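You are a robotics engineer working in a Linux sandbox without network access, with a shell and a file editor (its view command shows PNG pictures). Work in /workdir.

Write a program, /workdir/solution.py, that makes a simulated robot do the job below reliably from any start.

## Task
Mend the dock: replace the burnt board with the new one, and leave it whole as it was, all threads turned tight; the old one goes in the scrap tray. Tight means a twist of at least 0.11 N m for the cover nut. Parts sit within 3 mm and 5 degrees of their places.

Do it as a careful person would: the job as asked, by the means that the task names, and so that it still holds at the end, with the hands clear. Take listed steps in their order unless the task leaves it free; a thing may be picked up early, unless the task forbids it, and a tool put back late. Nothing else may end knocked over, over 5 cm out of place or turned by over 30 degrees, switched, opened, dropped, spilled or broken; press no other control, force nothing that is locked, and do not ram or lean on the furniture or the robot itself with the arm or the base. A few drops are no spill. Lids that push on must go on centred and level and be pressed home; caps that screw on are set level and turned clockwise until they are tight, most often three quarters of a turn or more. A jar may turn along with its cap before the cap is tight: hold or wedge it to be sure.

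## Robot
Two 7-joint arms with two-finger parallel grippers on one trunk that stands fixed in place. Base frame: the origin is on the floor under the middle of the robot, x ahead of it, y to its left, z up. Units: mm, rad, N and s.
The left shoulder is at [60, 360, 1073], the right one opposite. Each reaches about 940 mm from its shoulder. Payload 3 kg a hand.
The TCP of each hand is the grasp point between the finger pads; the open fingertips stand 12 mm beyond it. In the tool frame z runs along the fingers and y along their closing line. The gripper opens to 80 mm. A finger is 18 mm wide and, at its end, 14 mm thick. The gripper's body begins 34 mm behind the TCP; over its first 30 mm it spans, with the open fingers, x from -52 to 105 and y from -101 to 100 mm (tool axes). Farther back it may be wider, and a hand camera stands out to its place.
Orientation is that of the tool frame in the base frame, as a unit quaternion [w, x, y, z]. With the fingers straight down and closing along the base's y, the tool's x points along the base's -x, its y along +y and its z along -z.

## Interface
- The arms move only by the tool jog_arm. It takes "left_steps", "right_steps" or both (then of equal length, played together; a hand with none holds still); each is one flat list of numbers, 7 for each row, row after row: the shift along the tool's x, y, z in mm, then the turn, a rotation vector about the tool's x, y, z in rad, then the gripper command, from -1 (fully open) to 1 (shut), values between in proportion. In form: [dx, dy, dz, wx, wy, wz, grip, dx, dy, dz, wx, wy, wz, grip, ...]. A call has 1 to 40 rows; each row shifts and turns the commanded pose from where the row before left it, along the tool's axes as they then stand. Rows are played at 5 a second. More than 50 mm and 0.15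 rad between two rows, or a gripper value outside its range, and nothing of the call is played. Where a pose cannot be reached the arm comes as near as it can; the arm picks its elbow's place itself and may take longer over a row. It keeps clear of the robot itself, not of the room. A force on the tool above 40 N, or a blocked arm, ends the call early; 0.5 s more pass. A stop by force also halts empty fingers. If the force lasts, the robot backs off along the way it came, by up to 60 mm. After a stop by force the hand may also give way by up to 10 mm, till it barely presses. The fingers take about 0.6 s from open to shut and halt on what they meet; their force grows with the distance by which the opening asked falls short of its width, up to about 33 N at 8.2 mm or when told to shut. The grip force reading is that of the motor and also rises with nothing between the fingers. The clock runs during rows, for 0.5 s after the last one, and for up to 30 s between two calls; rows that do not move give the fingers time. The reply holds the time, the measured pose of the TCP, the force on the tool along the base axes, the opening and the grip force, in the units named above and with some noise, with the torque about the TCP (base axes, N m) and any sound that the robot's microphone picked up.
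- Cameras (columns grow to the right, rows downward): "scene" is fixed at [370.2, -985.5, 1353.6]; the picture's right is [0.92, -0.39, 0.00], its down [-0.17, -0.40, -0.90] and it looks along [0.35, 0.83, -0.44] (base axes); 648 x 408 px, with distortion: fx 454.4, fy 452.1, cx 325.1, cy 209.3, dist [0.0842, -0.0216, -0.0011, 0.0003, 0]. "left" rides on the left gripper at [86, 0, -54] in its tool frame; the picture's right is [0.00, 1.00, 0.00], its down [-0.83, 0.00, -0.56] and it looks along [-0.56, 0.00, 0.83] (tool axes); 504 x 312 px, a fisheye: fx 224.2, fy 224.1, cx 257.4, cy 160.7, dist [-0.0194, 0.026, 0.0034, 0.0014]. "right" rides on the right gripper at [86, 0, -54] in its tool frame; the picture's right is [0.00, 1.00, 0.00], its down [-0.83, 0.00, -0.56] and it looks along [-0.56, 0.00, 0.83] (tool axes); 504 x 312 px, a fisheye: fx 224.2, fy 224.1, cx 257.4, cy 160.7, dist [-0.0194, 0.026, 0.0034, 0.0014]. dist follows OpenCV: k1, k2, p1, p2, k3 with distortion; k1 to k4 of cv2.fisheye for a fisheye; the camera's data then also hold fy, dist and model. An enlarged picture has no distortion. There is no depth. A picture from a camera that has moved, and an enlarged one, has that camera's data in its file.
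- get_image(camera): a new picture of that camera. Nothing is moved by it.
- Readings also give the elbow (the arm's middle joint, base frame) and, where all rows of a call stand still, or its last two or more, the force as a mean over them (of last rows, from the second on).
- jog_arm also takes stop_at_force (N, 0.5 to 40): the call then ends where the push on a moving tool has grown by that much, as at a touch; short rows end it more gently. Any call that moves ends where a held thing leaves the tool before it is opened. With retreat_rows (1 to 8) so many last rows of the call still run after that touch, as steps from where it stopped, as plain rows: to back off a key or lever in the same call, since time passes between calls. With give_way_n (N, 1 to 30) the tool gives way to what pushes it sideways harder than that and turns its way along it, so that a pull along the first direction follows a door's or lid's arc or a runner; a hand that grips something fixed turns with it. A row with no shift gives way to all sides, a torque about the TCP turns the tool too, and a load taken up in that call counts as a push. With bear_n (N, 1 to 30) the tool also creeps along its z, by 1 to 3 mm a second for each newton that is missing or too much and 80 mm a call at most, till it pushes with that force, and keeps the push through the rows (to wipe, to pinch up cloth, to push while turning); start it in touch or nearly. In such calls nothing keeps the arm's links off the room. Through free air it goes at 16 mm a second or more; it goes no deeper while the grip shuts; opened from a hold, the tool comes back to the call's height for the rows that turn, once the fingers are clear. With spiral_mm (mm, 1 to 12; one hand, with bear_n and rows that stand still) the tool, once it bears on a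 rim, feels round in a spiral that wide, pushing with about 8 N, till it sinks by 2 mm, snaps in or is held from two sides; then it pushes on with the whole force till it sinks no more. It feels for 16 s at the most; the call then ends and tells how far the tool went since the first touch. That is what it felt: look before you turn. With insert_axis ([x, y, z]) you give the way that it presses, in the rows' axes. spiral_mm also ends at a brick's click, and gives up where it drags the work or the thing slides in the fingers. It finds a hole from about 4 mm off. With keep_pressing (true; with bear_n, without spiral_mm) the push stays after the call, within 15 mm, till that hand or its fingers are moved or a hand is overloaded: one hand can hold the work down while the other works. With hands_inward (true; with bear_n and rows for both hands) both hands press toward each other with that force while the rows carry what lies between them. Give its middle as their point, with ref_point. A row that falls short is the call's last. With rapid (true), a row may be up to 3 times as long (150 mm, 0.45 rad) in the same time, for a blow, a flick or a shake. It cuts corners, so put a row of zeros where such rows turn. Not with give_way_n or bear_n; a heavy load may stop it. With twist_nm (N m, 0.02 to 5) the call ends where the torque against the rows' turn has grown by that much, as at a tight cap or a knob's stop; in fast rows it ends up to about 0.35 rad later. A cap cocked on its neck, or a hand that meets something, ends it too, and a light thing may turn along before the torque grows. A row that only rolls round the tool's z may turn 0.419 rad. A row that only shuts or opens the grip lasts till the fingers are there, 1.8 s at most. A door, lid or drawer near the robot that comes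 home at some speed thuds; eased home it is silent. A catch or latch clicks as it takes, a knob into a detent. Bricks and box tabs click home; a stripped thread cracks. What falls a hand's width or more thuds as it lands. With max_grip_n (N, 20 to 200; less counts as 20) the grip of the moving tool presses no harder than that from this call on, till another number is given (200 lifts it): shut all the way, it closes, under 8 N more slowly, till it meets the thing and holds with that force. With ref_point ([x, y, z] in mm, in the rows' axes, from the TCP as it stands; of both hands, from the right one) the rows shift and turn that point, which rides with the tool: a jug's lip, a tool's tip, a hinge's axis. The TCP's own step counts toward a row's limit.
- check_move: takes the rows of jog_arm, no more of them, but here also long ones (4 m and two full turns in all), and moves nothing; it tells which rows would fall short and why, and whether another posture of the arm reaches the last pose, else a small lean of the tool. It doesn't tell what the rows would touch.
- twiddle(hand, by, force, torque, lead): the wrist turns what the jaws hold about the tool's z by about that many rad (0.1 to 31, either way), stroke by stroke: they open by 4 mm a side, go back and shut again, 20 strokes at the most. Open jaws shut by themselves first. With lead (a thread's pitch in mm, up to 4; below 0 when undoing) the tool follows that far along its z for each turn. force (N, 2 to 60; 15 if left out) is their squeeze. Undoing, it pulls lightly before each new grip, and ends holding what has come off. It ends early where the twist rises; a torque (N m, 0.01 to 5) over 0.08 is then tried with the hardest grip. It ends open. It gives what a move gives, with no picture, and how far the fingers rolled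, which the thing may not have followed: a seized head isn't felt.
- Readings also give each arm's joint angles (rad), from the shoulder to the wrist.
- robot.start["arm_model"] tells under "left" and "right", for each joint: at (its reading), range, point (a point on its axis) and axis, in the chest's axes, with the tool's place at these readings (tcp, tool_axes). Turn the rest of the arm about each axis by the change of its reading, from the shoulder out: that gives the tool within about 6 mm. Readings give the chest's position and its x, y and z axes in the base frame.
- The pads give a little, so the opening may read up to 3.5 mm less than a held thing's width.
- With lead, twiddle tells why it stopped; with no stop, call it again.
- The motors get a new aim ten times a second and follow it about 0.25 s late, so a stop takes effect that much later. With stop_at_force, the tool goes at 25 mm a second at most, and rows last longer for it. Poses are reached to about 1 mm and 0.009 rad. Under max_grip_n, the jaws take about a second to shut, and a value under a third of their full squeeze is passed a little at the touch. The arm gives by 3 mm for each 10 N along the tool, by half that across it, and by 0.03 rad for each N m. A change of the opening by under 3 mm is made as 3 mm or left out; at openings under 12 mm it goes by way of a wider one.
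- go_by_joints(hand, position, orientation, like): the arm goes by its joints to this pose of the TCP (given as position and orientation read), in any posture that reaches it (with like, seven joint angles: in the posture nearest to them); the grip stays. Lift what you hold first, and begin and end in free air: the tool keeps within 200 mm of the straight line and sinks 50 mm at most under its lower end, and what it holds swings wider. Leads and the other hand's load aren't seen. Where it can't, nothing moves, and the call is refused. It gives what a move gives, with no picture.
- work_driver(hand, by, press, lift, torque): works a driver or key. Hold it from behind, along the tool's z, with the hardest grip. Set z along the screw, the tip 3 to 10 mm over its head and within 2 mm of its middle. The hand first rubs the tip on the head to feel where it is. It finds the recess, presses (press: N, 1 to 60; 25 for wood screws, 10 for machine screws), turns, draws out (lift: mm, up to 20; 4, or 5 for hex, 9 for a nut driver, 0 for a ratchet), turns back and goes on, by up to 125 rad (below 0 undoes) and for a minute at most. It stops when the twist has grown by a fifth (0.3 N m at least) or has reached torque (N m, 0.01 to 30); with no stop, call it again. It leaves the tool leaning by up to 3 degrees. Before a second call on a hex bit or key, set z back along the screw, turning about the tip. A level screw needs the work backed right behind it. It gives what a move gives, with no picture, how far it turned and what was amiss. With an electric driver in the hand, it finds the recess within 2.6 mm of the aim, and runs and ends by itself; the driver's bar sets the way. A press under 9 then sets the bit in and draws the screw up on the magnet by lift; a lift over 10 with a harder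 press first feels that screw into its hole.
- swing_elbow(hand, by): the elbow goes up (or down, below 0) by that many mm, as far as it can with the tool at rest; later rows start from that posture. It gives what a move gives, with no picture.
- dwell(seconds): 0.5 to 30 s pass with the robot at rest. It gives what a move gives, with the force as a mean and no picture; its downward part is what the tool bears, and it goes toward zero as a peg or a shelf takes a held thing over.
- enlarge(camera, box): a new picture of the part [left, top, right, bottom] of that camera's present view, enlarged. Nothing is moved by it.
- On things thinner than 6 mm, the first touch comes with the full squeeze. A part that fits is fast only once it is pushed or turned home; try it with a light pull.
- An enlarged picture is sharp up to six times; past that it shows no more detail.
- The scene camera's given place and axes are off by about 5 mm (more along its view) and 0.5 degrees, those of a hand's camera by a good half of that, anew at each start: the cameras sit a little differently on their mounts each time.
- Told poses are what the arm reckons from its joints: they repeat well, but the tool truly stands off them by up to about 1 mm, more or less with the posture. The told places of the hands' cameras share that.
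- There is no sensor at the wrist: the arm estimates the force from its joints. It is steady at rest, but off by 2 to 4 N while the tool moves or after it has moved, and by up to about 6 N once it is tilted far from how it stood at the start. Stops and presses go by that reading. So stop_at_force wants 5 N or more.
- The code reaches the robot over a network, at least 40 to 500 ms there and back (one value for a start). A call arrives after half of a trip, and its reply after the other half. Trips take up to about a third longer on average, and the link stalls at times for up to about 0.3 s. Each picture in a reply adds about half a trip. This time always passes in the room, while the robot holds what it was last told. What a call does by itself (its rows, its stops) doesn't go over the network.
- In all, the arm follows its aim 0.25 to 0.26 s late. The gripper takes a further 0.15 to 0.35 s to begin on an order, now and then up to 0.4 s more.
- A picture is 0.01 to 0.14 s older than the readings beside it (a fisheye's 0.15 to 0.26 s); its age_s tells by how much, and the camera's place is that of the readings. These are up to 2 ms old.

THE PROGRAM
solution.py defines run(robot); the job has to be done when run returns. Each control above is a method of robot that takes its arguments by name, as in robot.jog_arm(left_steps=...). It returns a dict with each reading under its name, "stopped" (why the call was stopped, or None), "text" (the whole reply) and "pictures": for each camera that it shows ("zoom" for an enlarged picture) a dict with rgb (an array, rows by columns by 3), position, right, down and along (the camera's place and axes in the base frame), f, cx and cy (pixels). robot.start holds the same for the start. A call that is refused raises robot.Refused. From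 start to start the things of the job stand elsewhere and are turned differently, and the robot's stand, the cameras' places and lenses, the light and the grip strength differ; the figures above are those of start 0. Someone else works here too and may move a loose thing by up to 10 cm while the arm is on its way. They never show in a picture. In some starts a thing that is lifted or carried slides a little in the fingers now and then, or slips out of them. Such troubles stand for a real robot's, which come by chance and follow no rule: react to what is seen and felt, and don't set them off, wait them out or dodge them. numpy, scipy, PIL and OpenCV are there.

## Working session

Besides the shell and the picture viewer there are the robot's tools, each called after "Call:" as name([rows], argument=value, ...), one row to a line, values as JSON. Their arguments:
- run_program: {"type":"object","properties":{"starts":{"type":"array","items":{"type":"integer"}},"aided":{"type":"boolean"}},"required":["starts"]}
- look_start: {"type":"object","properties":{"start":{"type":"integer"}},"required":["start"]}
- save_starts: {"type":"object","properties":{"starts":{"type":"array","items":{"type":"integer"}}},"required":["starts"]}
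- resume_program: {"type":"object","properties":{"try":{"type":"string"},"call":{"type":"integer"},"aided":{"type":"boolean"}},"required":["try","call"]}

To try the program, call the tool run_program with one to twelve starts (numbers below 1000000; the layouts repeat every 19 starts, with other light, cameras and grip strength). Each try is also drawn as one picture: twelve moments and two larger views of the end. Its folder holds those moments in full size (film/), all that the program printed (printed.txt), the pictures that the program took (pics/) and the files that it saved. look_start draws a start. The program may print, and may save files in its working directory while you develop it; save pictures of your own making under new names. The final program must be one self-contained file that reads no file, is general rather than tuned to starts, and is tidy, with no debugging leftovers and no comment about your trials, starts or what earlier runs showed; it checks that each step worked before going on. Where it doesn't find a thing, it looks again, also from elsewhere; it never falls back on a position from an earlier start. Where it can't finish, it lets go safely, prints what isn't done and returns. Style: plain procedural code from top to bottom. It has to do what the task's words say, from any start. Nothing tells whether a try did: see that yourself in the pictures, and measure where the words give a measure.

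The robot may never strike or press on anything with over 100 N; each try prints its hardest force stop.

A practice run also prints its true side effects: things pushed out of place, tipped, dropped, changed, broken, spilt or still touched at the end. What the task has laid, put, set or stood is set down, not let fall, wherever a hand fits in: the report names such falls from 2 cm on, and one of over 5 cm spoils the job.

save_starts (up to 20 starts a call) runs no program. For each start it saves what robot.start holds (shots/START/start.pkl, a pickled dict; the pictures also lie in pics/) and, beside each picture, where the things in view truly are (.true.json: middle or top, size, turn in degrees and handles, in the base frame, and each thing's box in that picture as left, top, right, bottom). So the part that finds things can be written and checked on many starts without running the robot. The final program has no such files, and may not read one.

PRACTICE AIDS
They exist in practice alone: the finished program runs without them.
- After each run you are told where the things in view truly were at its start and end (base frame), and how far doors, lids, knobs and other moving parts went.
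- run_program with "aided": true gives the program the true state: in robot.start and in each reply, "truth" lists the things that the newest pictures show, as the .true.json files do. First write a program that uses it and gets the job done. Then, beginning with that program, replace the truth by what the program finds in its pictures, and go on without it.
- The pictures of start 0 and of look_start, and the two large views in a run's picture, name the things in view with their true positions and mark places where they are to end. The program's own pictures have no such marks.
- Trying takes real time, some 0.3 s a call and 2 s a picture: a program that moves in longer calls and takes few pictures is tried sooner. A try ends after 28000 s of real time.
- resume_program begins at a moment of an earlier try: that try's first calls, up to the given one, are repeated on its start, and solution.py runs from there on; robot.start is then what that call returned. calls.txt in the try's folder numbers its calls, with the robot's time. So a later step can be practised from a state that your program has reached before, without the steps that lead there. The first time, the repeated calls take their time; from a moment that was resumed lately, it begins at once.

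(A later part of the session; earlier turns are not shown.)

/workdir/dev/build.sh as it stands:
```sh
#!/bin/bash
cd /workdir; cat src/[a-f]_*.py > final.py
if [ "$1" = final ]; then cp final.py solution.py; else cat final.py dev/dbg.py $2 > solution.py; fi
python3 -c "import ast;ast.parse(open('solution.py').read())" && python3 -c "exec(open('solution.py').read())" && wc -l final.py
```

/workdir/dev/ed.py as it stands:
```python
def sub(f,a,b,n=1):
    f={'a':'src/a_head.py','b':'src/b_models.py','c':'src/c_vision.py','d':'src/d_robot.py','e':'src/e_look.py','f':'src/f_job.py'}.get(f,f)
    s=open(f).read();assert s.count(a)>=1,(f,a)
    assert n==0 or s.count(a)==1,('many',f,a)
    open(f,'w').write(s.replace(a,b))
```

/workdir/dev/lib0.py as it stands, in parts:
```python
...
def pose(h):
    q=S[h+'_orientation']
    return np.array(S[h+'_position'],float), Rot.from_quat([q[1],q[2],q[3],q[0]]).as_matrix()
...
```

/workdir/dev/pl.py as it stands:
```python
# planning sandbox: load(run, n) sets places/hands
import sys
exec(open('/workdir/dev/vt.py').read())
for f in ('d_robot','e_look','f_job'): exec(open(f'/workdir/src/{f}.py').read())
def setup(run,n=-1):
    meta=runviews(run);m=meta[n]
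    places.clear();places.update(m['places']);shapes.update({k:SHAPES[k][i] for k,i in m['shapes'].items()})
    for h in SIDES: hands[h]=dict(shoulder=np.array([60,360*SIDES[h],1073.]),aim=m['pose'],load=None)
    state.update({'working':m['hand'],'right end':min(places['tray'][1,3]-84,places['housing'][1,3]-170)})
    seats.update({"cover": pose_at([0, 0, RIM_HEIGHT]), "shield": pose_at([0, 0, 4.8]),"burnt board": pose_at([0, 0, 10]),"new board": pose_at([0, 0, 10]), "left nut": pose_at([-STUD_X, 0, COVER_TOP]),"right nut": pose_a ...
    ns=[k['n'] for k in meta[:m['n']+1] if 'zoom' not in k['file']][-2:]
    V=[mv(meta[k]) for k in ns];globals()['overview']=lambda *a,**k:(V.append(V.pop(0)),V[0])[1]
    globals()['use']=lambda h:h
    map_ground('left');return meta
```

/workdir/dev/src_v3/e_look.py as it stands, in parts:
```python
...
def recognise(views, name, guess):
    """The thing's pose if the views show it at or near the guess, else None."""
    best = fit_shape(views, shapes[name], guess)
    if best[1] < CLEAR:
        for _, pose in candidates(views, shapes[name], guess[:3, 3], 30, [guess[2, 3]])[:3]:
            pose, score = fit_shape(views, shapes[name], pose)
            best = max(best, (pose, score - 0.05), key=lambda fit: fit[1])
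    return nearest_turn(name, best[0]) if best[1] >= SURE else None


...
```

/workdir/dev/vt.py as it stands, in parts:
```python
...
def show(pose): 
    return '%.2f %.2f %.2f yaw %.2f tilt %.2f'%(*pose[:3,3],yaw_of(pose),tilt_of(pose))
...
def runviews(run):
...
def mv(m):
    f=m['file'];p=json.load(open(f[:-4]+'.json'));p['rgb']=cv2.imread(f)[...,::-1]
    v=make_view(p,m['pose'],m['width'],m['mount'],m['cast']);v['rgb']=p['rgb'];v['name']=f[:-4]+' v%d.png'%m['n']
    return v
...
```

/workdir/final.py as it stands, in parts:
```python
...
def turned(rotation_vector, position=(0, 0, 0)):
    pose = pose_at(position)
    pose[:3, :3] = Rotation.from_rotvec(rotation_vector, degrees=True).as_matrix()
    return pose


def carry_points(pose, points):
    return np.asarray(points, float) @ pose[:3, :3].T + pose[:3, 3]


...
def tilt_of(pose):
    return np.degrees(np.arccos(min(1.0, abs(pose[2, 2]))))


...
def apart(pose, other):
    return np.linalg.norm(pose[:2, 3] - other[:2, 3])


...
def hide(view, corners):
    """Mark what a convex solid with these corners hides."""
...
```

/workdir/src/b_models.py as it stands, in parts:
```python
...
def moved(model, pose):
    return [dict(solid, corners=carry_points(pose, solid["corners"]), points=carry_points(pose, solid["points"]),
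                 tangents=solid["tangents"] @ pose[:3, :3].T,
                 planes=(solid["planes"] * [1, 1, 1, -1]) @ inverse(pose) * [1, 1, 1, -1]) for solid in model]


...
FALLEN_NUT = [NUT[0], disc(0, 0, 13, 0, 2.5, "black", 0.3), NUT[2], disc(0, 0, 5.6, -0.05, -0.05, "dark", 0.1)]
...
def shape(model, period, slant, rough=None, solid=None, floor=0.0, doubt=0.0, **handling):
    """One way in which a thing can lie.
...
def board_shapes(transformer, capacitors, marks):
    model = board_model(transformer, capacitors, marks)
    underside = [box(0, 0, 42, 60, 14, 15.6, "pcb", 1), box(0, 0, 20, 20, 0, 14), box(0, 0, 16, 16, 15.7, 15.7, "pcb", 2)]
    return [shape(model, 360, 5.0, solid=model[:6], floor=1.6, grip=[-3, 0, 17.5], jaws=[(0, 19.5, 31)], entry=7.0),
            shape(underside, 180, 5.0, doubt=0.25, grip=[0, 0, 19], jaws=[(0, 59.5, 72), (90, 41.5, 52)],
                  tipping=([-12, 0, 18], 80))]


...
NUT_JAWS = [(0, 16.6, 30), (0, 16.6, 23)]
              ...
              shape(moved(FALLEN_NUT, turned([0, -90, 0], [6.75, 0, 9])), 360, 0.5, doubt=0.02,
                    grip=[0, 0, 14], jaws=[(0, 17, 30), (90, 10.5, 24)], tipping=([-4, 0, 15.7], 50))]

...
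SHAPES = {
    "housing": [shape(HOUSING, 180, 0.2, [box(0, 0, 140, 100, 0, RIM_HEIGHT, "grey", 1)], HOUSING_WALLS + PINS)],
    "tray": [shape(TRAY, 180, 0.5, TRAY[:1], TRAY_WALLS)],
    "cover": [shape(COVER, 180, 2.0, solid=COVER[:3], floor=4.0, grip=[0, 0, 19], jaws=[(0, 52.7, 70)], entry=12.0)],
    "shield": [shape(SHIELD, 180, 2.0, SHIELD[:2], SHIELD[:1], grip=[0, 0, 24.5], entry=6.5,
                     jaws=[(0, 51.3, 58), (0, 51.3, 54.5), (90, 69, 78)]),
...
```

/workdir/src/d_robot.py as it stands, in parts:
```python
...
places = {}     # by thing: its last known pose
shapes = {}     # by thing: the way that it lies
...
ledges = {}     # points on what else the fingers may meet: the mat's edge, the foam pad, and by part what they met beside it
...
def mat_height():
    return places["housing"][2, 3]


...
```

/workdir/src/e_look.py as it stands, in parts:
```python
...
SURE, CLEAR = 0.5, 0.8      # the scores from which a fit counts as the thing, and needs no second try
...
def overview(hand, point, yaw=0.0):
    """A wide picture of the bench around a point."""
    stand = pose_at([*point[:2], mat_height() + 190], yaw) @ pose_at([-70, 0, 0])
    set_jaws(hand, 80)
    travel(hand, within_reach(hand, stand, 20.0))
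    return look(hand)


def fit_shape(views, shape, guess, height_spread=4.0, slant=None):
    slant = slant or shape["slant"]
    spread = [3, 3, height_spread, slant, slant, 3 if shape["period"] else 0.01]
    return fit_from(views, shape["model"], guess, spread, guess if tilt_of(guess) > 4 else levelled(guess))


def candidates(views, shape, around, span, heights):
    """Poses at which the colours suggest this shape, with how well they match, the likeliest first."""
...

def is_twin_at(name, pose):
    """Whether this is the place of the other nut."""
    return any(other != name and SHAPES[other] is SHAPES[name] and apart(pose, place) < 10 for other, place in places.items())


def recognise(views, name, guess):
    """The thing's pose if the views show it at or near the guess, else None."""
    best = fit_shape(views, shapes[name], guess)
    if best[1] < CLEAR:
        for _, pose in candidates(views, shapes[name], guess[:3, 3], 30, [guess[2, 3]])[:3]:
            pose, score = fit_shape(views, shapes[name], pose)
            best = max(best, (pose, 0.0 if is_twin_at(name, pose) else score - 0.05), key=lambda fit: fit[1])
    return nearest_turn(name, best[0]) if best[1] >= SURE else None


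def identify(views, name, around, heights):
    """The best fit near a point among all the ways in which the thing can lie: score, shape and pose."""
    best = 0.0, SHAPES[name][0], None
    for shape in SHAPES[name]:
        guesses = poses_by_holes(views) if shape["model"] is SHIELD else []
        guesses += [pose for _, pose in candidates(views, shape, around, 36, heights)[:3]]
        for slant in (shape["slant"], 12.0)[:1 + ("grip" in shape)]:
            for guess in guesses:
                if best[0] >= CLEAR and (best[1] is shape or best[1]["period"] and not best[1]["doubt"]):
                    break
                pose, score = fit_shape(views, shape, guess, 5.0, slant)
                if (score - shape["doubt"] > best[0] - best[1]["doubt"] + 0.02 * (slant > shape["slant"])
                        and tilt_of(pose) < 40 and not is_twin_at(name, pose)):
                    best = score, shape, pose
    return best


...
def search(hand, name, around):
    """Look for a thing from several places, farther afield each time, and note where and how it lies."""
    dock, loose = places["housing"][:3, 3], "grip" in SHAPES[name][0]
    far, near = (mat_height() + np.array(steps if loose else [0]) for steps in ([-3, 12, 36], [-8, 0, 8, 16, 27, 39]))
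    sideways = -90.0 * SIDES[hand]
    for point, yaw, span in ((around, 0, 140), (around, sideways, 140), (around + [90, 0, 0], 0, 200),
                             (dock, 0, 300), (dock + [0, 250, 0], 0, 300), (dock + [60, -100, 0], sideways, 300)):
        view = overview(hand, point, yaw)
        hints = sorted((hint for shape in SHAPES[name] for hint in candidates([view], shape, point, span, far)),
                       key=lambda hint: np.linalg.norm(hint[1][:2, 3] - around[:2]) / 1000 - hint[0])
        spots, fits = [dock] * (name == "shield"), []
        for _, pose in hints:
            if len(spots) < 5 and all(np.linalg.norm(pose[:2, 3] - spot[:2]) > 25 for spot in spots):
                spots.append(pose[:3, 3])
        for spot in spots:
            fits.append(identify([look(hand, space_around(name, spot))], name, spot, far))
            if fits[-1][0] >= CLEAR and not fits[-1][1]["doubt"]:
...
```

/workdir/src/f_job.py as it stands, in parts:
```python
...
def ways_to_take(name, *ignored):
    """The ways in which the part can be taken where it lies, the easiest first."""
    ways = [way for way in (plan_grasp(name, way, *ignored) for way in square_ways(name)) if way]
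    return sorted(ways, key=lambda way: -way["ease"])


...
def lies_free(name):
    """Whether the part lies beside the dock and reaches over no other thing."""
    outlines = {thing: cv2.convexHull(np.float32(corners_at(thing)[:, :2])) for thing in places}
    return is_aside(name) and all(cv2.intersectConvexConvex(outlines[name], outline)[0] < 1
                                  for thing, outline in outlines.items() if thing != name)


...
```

View /tmp/m/a.png

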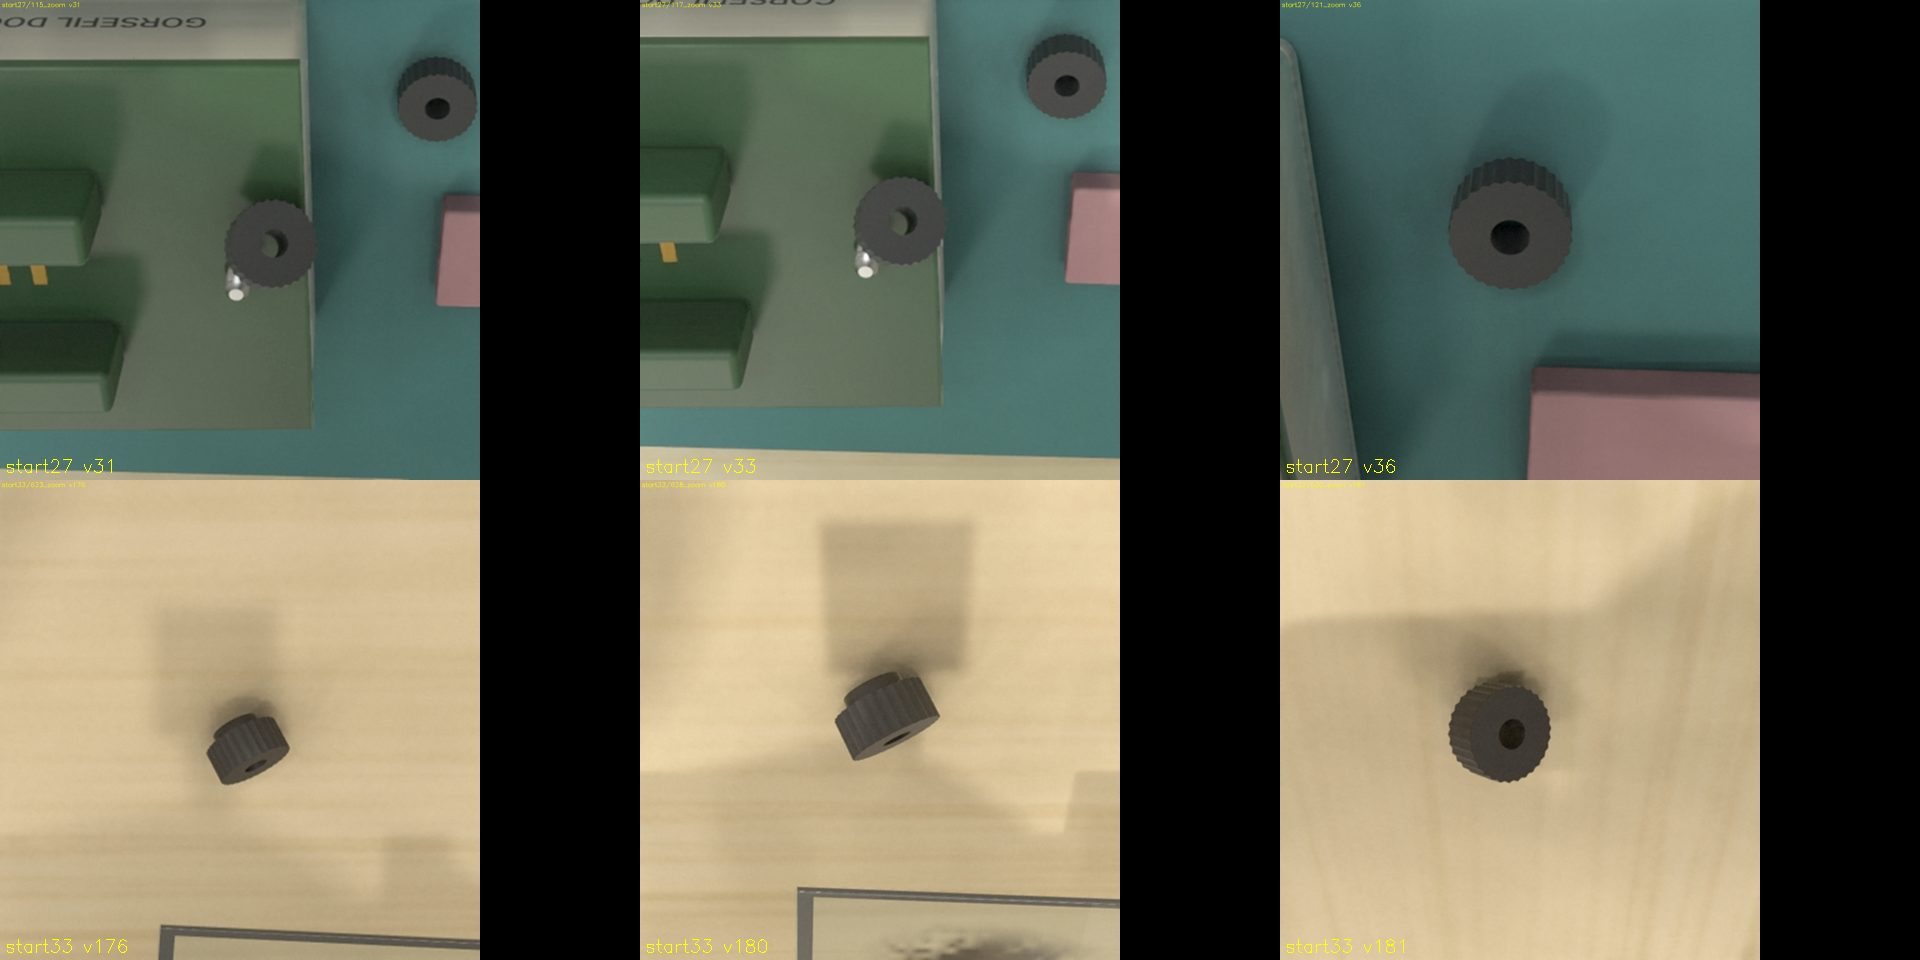

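```bash
cd /workdir && cat > /tmp/e3.py <<'E'
exec(open('dev/ed.py').read())
sub('b','''grip=[0, 0, 14], jaws=[(0, 17, 30), (90, 10.5, 24)], tipping=([-4, 0, 15.7], 50))]''','''grip=[0, 0, 14], jaws=[(0, 17, 30), (90, 10.5, 24)], tipping=([-4, 0, 15.7], 50)),
              shape(moved(FALLEN_NUT, turned([0, -45, 0], [4.8, 0, 4.6])), 360, 0.5, doubt=0.03,
                    grip=[0, 0, 14], jaws=NUT_JAWS, tipping=([-4, 0, 15.7], 12))]''')
sub('e','''def is_twin_at(name, pose):
    """Whether this is the place of the other nut."""
    return any(other != name and SHAPES[other] is SHAPES[name] and apart(pose, place) < 10 for other, place in places.items())
''','''def hide_twin(views, name):
    """The views with the other nut masked, if the thing is a nut."""
    for other, place in places.items():
        if other != name and other not in lost and SHAPES[other] is SHAPES[name]:
            views = [hide(view, carry_points(place, shapes[other]["corners"] * 1.12)) for view in views]
    return views
''')
sub('e','''    best = fit_shape(views, shapes[name], guess)
    if best[1] < CLEAR:''','''    views = hide_twin(views, name)
    best = fit_shape(views, shapes[name], guess)
    if best[1] < CLEAR:''')
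sub('e','(pose, 0.0 if is_twin_at(name, pose) else score - 0.05)','(pose, score - 0.05)')
sub('e','''    best = 0.0, SHAPES[name][0], None
''','''    views, best = hide_twin(views, name), (0.0, SHAPES[name][0], None)
''')
sub('e','''                if (score - shape["doubt"] > best[0] - best[1]["doubt"] + 0.02 * (slant > shape["slant"])
                        and tilt_of(pose) < 40 and not is_twin_at(name, pose)):
''','''                score -= 0.006 * max(0.0, tilt_of(pose) - 15)
                if (score - shape["doubt"] > best[0] - best[1]["doubt"] + 0.02 * (slant > shape["slant"])
                        and tilt_of(pose) < 40 and pose[2, 3] > mat_height() - 25):
''')
sub('e','''        view = overview(hand, point, yaw)
        hints = sorted((hint for shape in SHAPES[name] for hint in candidates([view], shape, point, span, far)),''','''        views = hide_twin([overview(hand, point, yaw)], name)
        hints = sorted((hint for shape in SHAPES[name] for hint in candidates(views, shape, point, span, far)),''')
E
python3 /tmp/e3.py; dev/build.sh
cat > dev/rid.py <<'E'
# rid.py PATTERN run... : replay identify calls
import re,sys
exec(open('/workdir/dev/pl.py').read())
for run in sys.argv[2:]:
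    meta=runviews(run)
    for l in open(f'/workdir/runs/{run}/log.txt'):
        g=re.search(r'identify v([\d+]+) ([a-z ]+) \[([^\]]*)\] \[([^\]]*)\] -> (.*)',l)
        if not g or not re.search(sys.argv[1],l): continue
        ns=list(map(int,g[1].split('+')));m=meta[ns[-1]]
        places.clear();places.update(m['places']);shapes.update({k:SHAPES[k][i] for k,i in m['shapes'].items()})
        t=time.time();s,sh,p=identify([mv(meta[n]) for n in ns],g[2],np.array(g[3].split(),float),np.array(g[4].split(),float))
        print(run[-7:],g[1],g[5].replace('left nut',''),'=>','%.2f #%d'%(s,[sh is x for x in SHAPES[g[2]]].index(True)),show(p) if p is not None else None,'%.0fs'%(time.time()-t),flush=True)
E
(OMP_NUM_THREADS=1 python3 dev/rid.py 'nut \[' 020_start27 020_start33 020_start17 > /tmp/r1.txt &
OMP_NUM_THREADS=1 python3 dev/rid.py 'v\d+\+.* nut \[' 020_start5 020_start18 020_start20 020_start22 020_start23 020_start25 020_start28 020_start31 020_start35 > /tmp/r2.txt; wait); cat /tmp/r1.txt /tmp/r2.txt
```

```text
1786 final.py
start27 18 (0.78, , [701.2 118.6 853.8 y-0.0 t0.0]) => 0.78 #0 701.16 118.62 853.81 yaw -0.00 tilt 0.01 2s
start27 19 (0.78, , [701.1 118.6 853.9 y-0.0 t0.0]) => 0.78 #0 700.74 118.62 854.37 yaw -0.00 tilt 0.00 2s
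start27 20 (0.40, #2, [678.8 47.7 854.1 y6.4 t31.9]) => 0.51 #3 684.25 16.87 835.79 yaw -177.30 tilt 19.25 1s
start27 21 (0.36, #2, [668.1 60.7 870.6 y2.3 t20.6]) => 0.54 #3 682.81 41.80 839.04 yaw -177.82 tilt 18.93 2s
start27 22 (0.39, #2, [685.3 59.3 844.3 y9.4 t35.1]) => 0.50 #3 682.51 52.91 840.11 yaw 175.35 tilt 18.64 1s
start27 23+24 (0.86, , [696.5 119.3 858.6 y-0.0 t0.0]) => 0.86 #0 696.50 119.27 858.58 yaw -0.00 tilt 0.04 3s
start27 31 (0.72, #1, [710.9 121.9 844.7 y2.0 t24.5]) => 0.79 #3 705.26 84.50 903.92 yaw 1.20 tilt 12.01 2s
start27 32 (0.76, #2, [719.7 121.6 824.3 y2.9 t0.1]) => 0.79 #3 705.31 84.20 899.72 yaw -5.00 tilt 1.56 1s
start27 33 (0.75, #2, [710.2 83.3 893.2 y11.4 t1.4]) => 0.87 #3 711.13 83.24 892.11 yaw -25.27 tilt 0.58 2s
start27 34 (0.51, #2, [700.3 85.1 901.8 y19.0 t38.3]) => 0.68 #3 706.59 85.15 896.74 yaw 173.70 tilt 0.87 1s
start27 35 (0.58, , [835.8 200.1 898.8 y1.0 t33.7]) => 0.52 #0 869.24 227.62 874.85 yaw 0.78 tilt 25.71 1s
start27 36+37 (0.57, #1, [741.2 85.5 856.7 y0.1 t39.2]) => 0.41 #1 692.53 94.01 908.35 yaw 0.86 tilt 16.73 5s
start33 20 (0.74, #2, [659.1 180.1 852.2 y-44.7 t0.3]) => 0.73 #2 659.02 180.05 852.30 yaw -44.72 tilt 0.26 2s
start33 21 (0.00, , None) => 0.65 #3 661.08 180.27 848.25 yaw -176.58 tilt 1.04 0s
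start33 22 (0.00, , None) => 0.00 #0 None 0s
start33 23+24 (0.82, #2, [654.5 179.7 858.5 y-42.0 t6.7]) => 0.83 #2 654.21 179.46 858.51 yaw -42.67 tilt 3.80 3s
start33 31 (0.72, , [722.7 67.7 875.3 y-0.8 t15.0]) => 0.75 #0 720.09 67.84 877.94 yaw -0.46 tilt 13.77 1s
start33 32 (0.46, #2, [704.6 -34.5 845.9 y-75.1 t31.9]) => 0.36 #2 710.06 -41.11 834.49 yaw -81.50 tilt 34.40 1s
start33 33 (0.34, #2, [686.1 -18.5 864.0 y-77.2 t0.1]) => 0.33 #2 686.38 -18.67 863.72 yaw -76.76 tilt 0.13 2s
start33 34 (0.40, #2, [697.1 -30.2 855.1 y-77.3 t35.1]) => 0.34 #3 713.36 -19.28 861.03 yaw 74.60 tilt 29.25 1s
start33 35 (0.49, #2, [866.8 143.9 847.9 y-91.6 t2.7]) => 0.48 #2 866.96 143.97 847.83 yaw -91.62 tilt 2.80 1s
start33 36+37 (0.69, #1, [702.9 69.9 897.8 y0.0 t0.1]) => 0.69 #1 702.86 69.88 897.76 yaw 0.00 tilt 0.09 4s
start33 129 (0.89, #2, [674.0 264.2 850.7 y-14.1 t0.6]) => 0.89 #2 674.02 264.22 850.66 yaw -13.98 tilt 0.50 1s
start33 130 (0.00, , None) => 0.00 #0 None 0s
start33 131 (0.00, , None) => 0.00 #0 None 0s
start33 132 (0.29, #2, [790.1 163.6 895.1 y-94.6 t0.1]) => 0.44 #3 789.80 158.47 894.12 yaw -39.84 tilt 0.81 1s
start33 133 (0.00, , None) => 0.00 #0 None 0s
start33 134+135 (0.80, #2, [667.8 263.8 858.2 y-13.7 t1.0]) => 0.80 #2 667.77 263.84 858.17 yaw -13.66 tilt 0.99 4s
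start33 143 (0.93, , [701.5 457.1 844.5 y-0.0 t0.0]) => 0.93 #0 701.52 457.05 844.59 yaw -0.00 tilt 0.02 1s
start33 144+145 (0.84, , [696.1 457.0 850.8 y0.0 t0.0]) => 0.84 #0 696.14 456.97 850.80 yaw 0.00 tilt 0.03 4s
start33 162 (0.94, #1, [690.3 431.2 844.6 y-0.0 t0.1]) => 0.94 #1 690.40 431.21 844.46 yaw -0.00 tilt 0.07 1s
start33 163 (0.92, #1, [690.8 431.3 844.1 y-0.0 t0.0]) => 0.92 #1 690.72 431.29 844.17 yaw -0.00 tilt 0.05 1s
start33 164 (0.71, , [815.5 381.1 878.1 y0.6 t36.9]) => 0.64 #0 788.79 387.51 899.57 yaw 0.64 tilt 34.70 1s
start33 165 (0.71, , [818.5 380.2 876.5 y1.0 t33.3]) => 0.61 #0 818.85 380.07 876.26 yaw 1.00 tilt 33.13 1s
start33 166 (0.76, , [814.8 381.2 878.7 y0.6 t36.2]) => 0.63 #0 785.55 387.69 901.74 yaw 0.77 tilt 36.31 1s
start33 167+168 (0.84, #1, [685.2 432.1 850.9 y-0.0 t0.1]) => 0.84 #1 685.19 432.12 850.88 yaw -0.00 tilt 0.08 3s
start33 176 (0.57, #1, [780.1 476.7 846.5 y5.2 t37.9]) => 0.86 #3 780.66 478.15 844.88 yaw -142.67 tilt 0.65 1s
start33 177 (0.55, #1, [788.0 479.2 840.7 y0.0 t0.0]) => 0.87 #3 781.26 478.20 843.99 yaw -142.65 tilt 0.67 1s
start33 178 (0.31, #1, [807.9 387.2 892.0 y1.9 t38.2]) => 0.44 #3 835.49 380.82 868.57 yaw -176.82 tilt 2.22 1s
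start33 179 (0.29, #1, [838.2 378.9 864.8 y0.0 t0.0]) => 0.45 #3 838.58 379.36 863.27 yaw -178.14 tilt 1.31 1s
start33 180+181 (0.68, #2, [779.0 480.5 852.2 y-146.2 t30.8]) => 0.83 #3 775.47 477.87 850.61 yaw -140.83 tilt 1.32 3s
start33 189 (0.94, , [710.0 440.0 845.3 y0.0 t0.0]) => 0.94 #0 710.01 440.01 845.29 yaw 0.00 tilt 0.02 1s
start33 190+191 (0.81, , [705.7 440.8 851.2 y0.0 t0.0]) => 0.81 #0 705.68 440.75 851.24 yaw 0.00 tilt 0.05 3s
start17 28 (0.78, #2, [684.0 188.7 887.2 y0.0 t26.9]) => 0.75 #0 674.48 187.56 893.32 yaw 0.00 tilt 0.06 2s
start17 29 (0.70, #2, [618.6 281.8 869.0 y89.6 t33.8]) => 0.00 #0 None 0s
start17 30 (0.00, , None) => 0.30 #3 640.40 238.41 837.34 yaw 170.90 tilt 1.15 0s
start17 31 (0.00, , None) => 0.00 #0 None 0s
start17 32 (0.00, , None) => 0.00 #0 None 0s
start17 33+34 (0.73, , [669.3 187.6 897.9 y0.0 t0.0]) => 0.73 #0 669.28 187.61 897.89 yaw 0.00 tilt 0.03 3s
start17 109 (0.93, , [656.8 255.8 853.3 y-0.0 t0.0]) => 0.92 #0 656.74 255.75 853.35 yaw -0.00 tilt 0.04 1s
start17 110+111 (0.84, , [652.0 255.3 859.1 y0.0 t0.0]) => 0.84 #0 651.99 255.27 859.12 yaw 0.00 tilt 0.01 3s
start17 136 (0.70, #1, [683.0 228.3 890.1 y0.9 t17.1]) => 0.97 #0 663.63 213.43 893.74 yaw 0.00 tilt 0.07 1s
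start17 137 (0.85, , [663.1 213.3 894.4 y0.0 t0.0]) => 0.98 #0 663.47 213.35 893.94 yaw 0.00 tilt 0.05 1s
start17 138+139 (0.81, , [659.3 212.5 897.7 y0.0 t0.0]) => 0.94 #0 659.31 212.50 897.65 yaw 0.00 tilt 0.06 3s
_start5 21+22 (0.88, , [566.6 147.6 858.1 y0.0 t0.0]) => 0.88 #0 566.63 147.56 858.15 yaw 0.00 tilt 0.02 3s
_start5 104+105 (0.86, , [566.8 147.7 858.1 y0.0 t0.0]) => 0.90 #0 571.71 169.79 857.96 yaw 0.00 tilt 0.04 3s
start18 19+20 (0.81, , [567.8 79.7 858.5 y-0.0 t0.0]) => 0.81 #0 567.78 79.75 858.53 yaw -0.00 tilt 0.04 3s
start20 19+20 (0.94, , [639.2 186.7 897.7 y0.0 t0.0]) => 0.94 #0 639.23 186.65 897.67 yaw 0.00 tilt 0.03 3s
start22 20+21 (0.90, , [657.4 176.8 858.8 y0.0 t0.0]) => 0.90 #0 657.45 176.84 858.83 yaw 0.00 tilt 0.04 3s
start22 29+30 (0.92, , [657.8 42.0 858.7 y-0.0 t0.0]) => 0.92 #0 657.83 42.00 858.70 yaw -0.00 tilt 0.03 3s
start23 25+26 (0.85, #2, [686.8 171.0 850.3 y-175.2 t2.1]) => 0.85 #2 686.83 171.01 850.33 yaw -175.23 tilt 2.09 3s
start25 45+46 (0.93, , [628.1 146.3 857.8 y-0.0 t0.0]) => 0.94 #0 628.08 146.33 857.81 yaw -0.00 tilt 0.05 4s
start25 117+118 (0.79, , [651.5 120.0 858.3 y0.0 t0.0]) => 0.80 #0 651.47 119.99 858.28 yaw 0.00 tilt 0.01 4s
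start28 19+20 (0.87, , [535.4 88.9 858.1 y-0.0 t0.0]) => 0.87 #0 535.36 88.91 858.14 yaw -0.00 tilt 0.01 3s
start28 123+124 (0.96, , [526.2 154.7 859.2 y-0.0 t0.0]) => 0.96 #0 526.23 154.67 859.18 yaw -0.00 tilt 0.03 3s
start31 23+24 (0.73, , [653.2 138.6 859.0 y0.0 t0.0]) => 0.73 #0 653.18 138.55 858.96 yaw 0.00 tilt 0.03 4s
start35 23+24 (0.88, #2, [599.7 110.8 896.9 y-21.5 t1.3]) => 0.88 #2 599.68 110.84 896.95 yaw -21.52 tilt 1.27 3s
```

```bash
cd /workdir && python3 - <<'E'
exec(open('dev/ed.py').read())
sub('b','grip=[-3, 0, 17.5]','grip=[-3, 0, 16.5]')
E
dev/build.sh dbg dev/drop.py; cat > /tmp/p17.py <<'E'
exec(open('/workdir/dev/pl.py').read())
for run,name in (('020_start17','right nut'),('020_start18','new board'),('020_start31','new board'),('020_start35','new board'),('020_start25','left nut')):
    ledges.clear();setup(run)
    t=time.time();w=ways_to_take(name)
    print(run,name,show(places[name]),[(x['hand'][0],x['turn'],x['opening'],x['odd']) for x in w][:5],len(w),'%.1f'%(time.time()-t),{k:lies_free(k) for k in ('cover','shield','left nut','right nut')})
E
OMP_NUM_THREADS=1 python3 /tmp/p17.py; for r in 17 18 31 35 25; do grep -h Stopped runs/020_start$r/log.txt | cut -c1-120; done
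```

```text
1786 final.py
020_start17 right nut 659.31 212.51 897.66 yaw 0.00 tilt 0.05 [('l', np.float64(22.5), 30, 0.0), ('l', np.float64(202.5), 30, 0.0), ('l', np.float64(45.0), 23, 0.0), ('l', np.float64(225.0), 23, 0.0), ('l', np.float64(247.5), 23, 1.0)] 11 6.5 {'cover': np.False_, 'shield': np.False_, 'left nut': np.False_, 'right nut': np.False_}
020_start18 new board 584.87 160.39 865.25 yaw 162.24 tilt 10.83 [('l', np.int64(180), 31, 4.5), ('l', np.int64(0), 31, 4.5), ('r', np.int64(0), 31, 4.5), ('r', np.int64(180), 31, 4.5)] 4 0.1 {'cover': True, 'shield': False, 'left nut': True, 'right nut': True}
020_start31 new board 685.40 305.55 863.56 yaw -175.83 tilt 13.42 [] 0 0.6 {'cover': True, 'shield': False, 'left nut': True, 'right nut': True}
020_start35 new board 585.23 272.52 858.85 yaw -116.89 tilt 0.61 [] 0 0.6 {'cover': True, 'shield': False, 'left nut': True, 'right nut': True}
020_start25 left nut 651.50 119.99 858.44 yaw 0.00 tilt 0.01 [('l', np.float64(270.0), 30, 3.0), ('l', np.float64(270.0), 23, 3.0), ('r', np.float64(90.0), 30, 3.0), ('r', np.float64(90.0), 23, 3.0), ('l', np.float64(247.5), 23, 6.0)] 10 8.2 {'cover': np.False_, 'shield': np.False_, 'left nut': True, 'right nut': True}
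Stopped: no hand can take the right nut where it lies. Not done: tighten the right nut; check the scrap tray.
Stopped: no hand can take the new board where it lies. Not done: fit the new board; put back the shield; put back the co
Stopped: no hand can take the new board where it lies. Not done: fit the new board; put back the shield; put back the co
Stopped: no hand can take the new board where it lies. Not done: fit the new board; put back the shield; put back the co
Stopped: no hand can take the left nut where it lies. Not done: tighten the left nut; tighten the right nut; check the s
```

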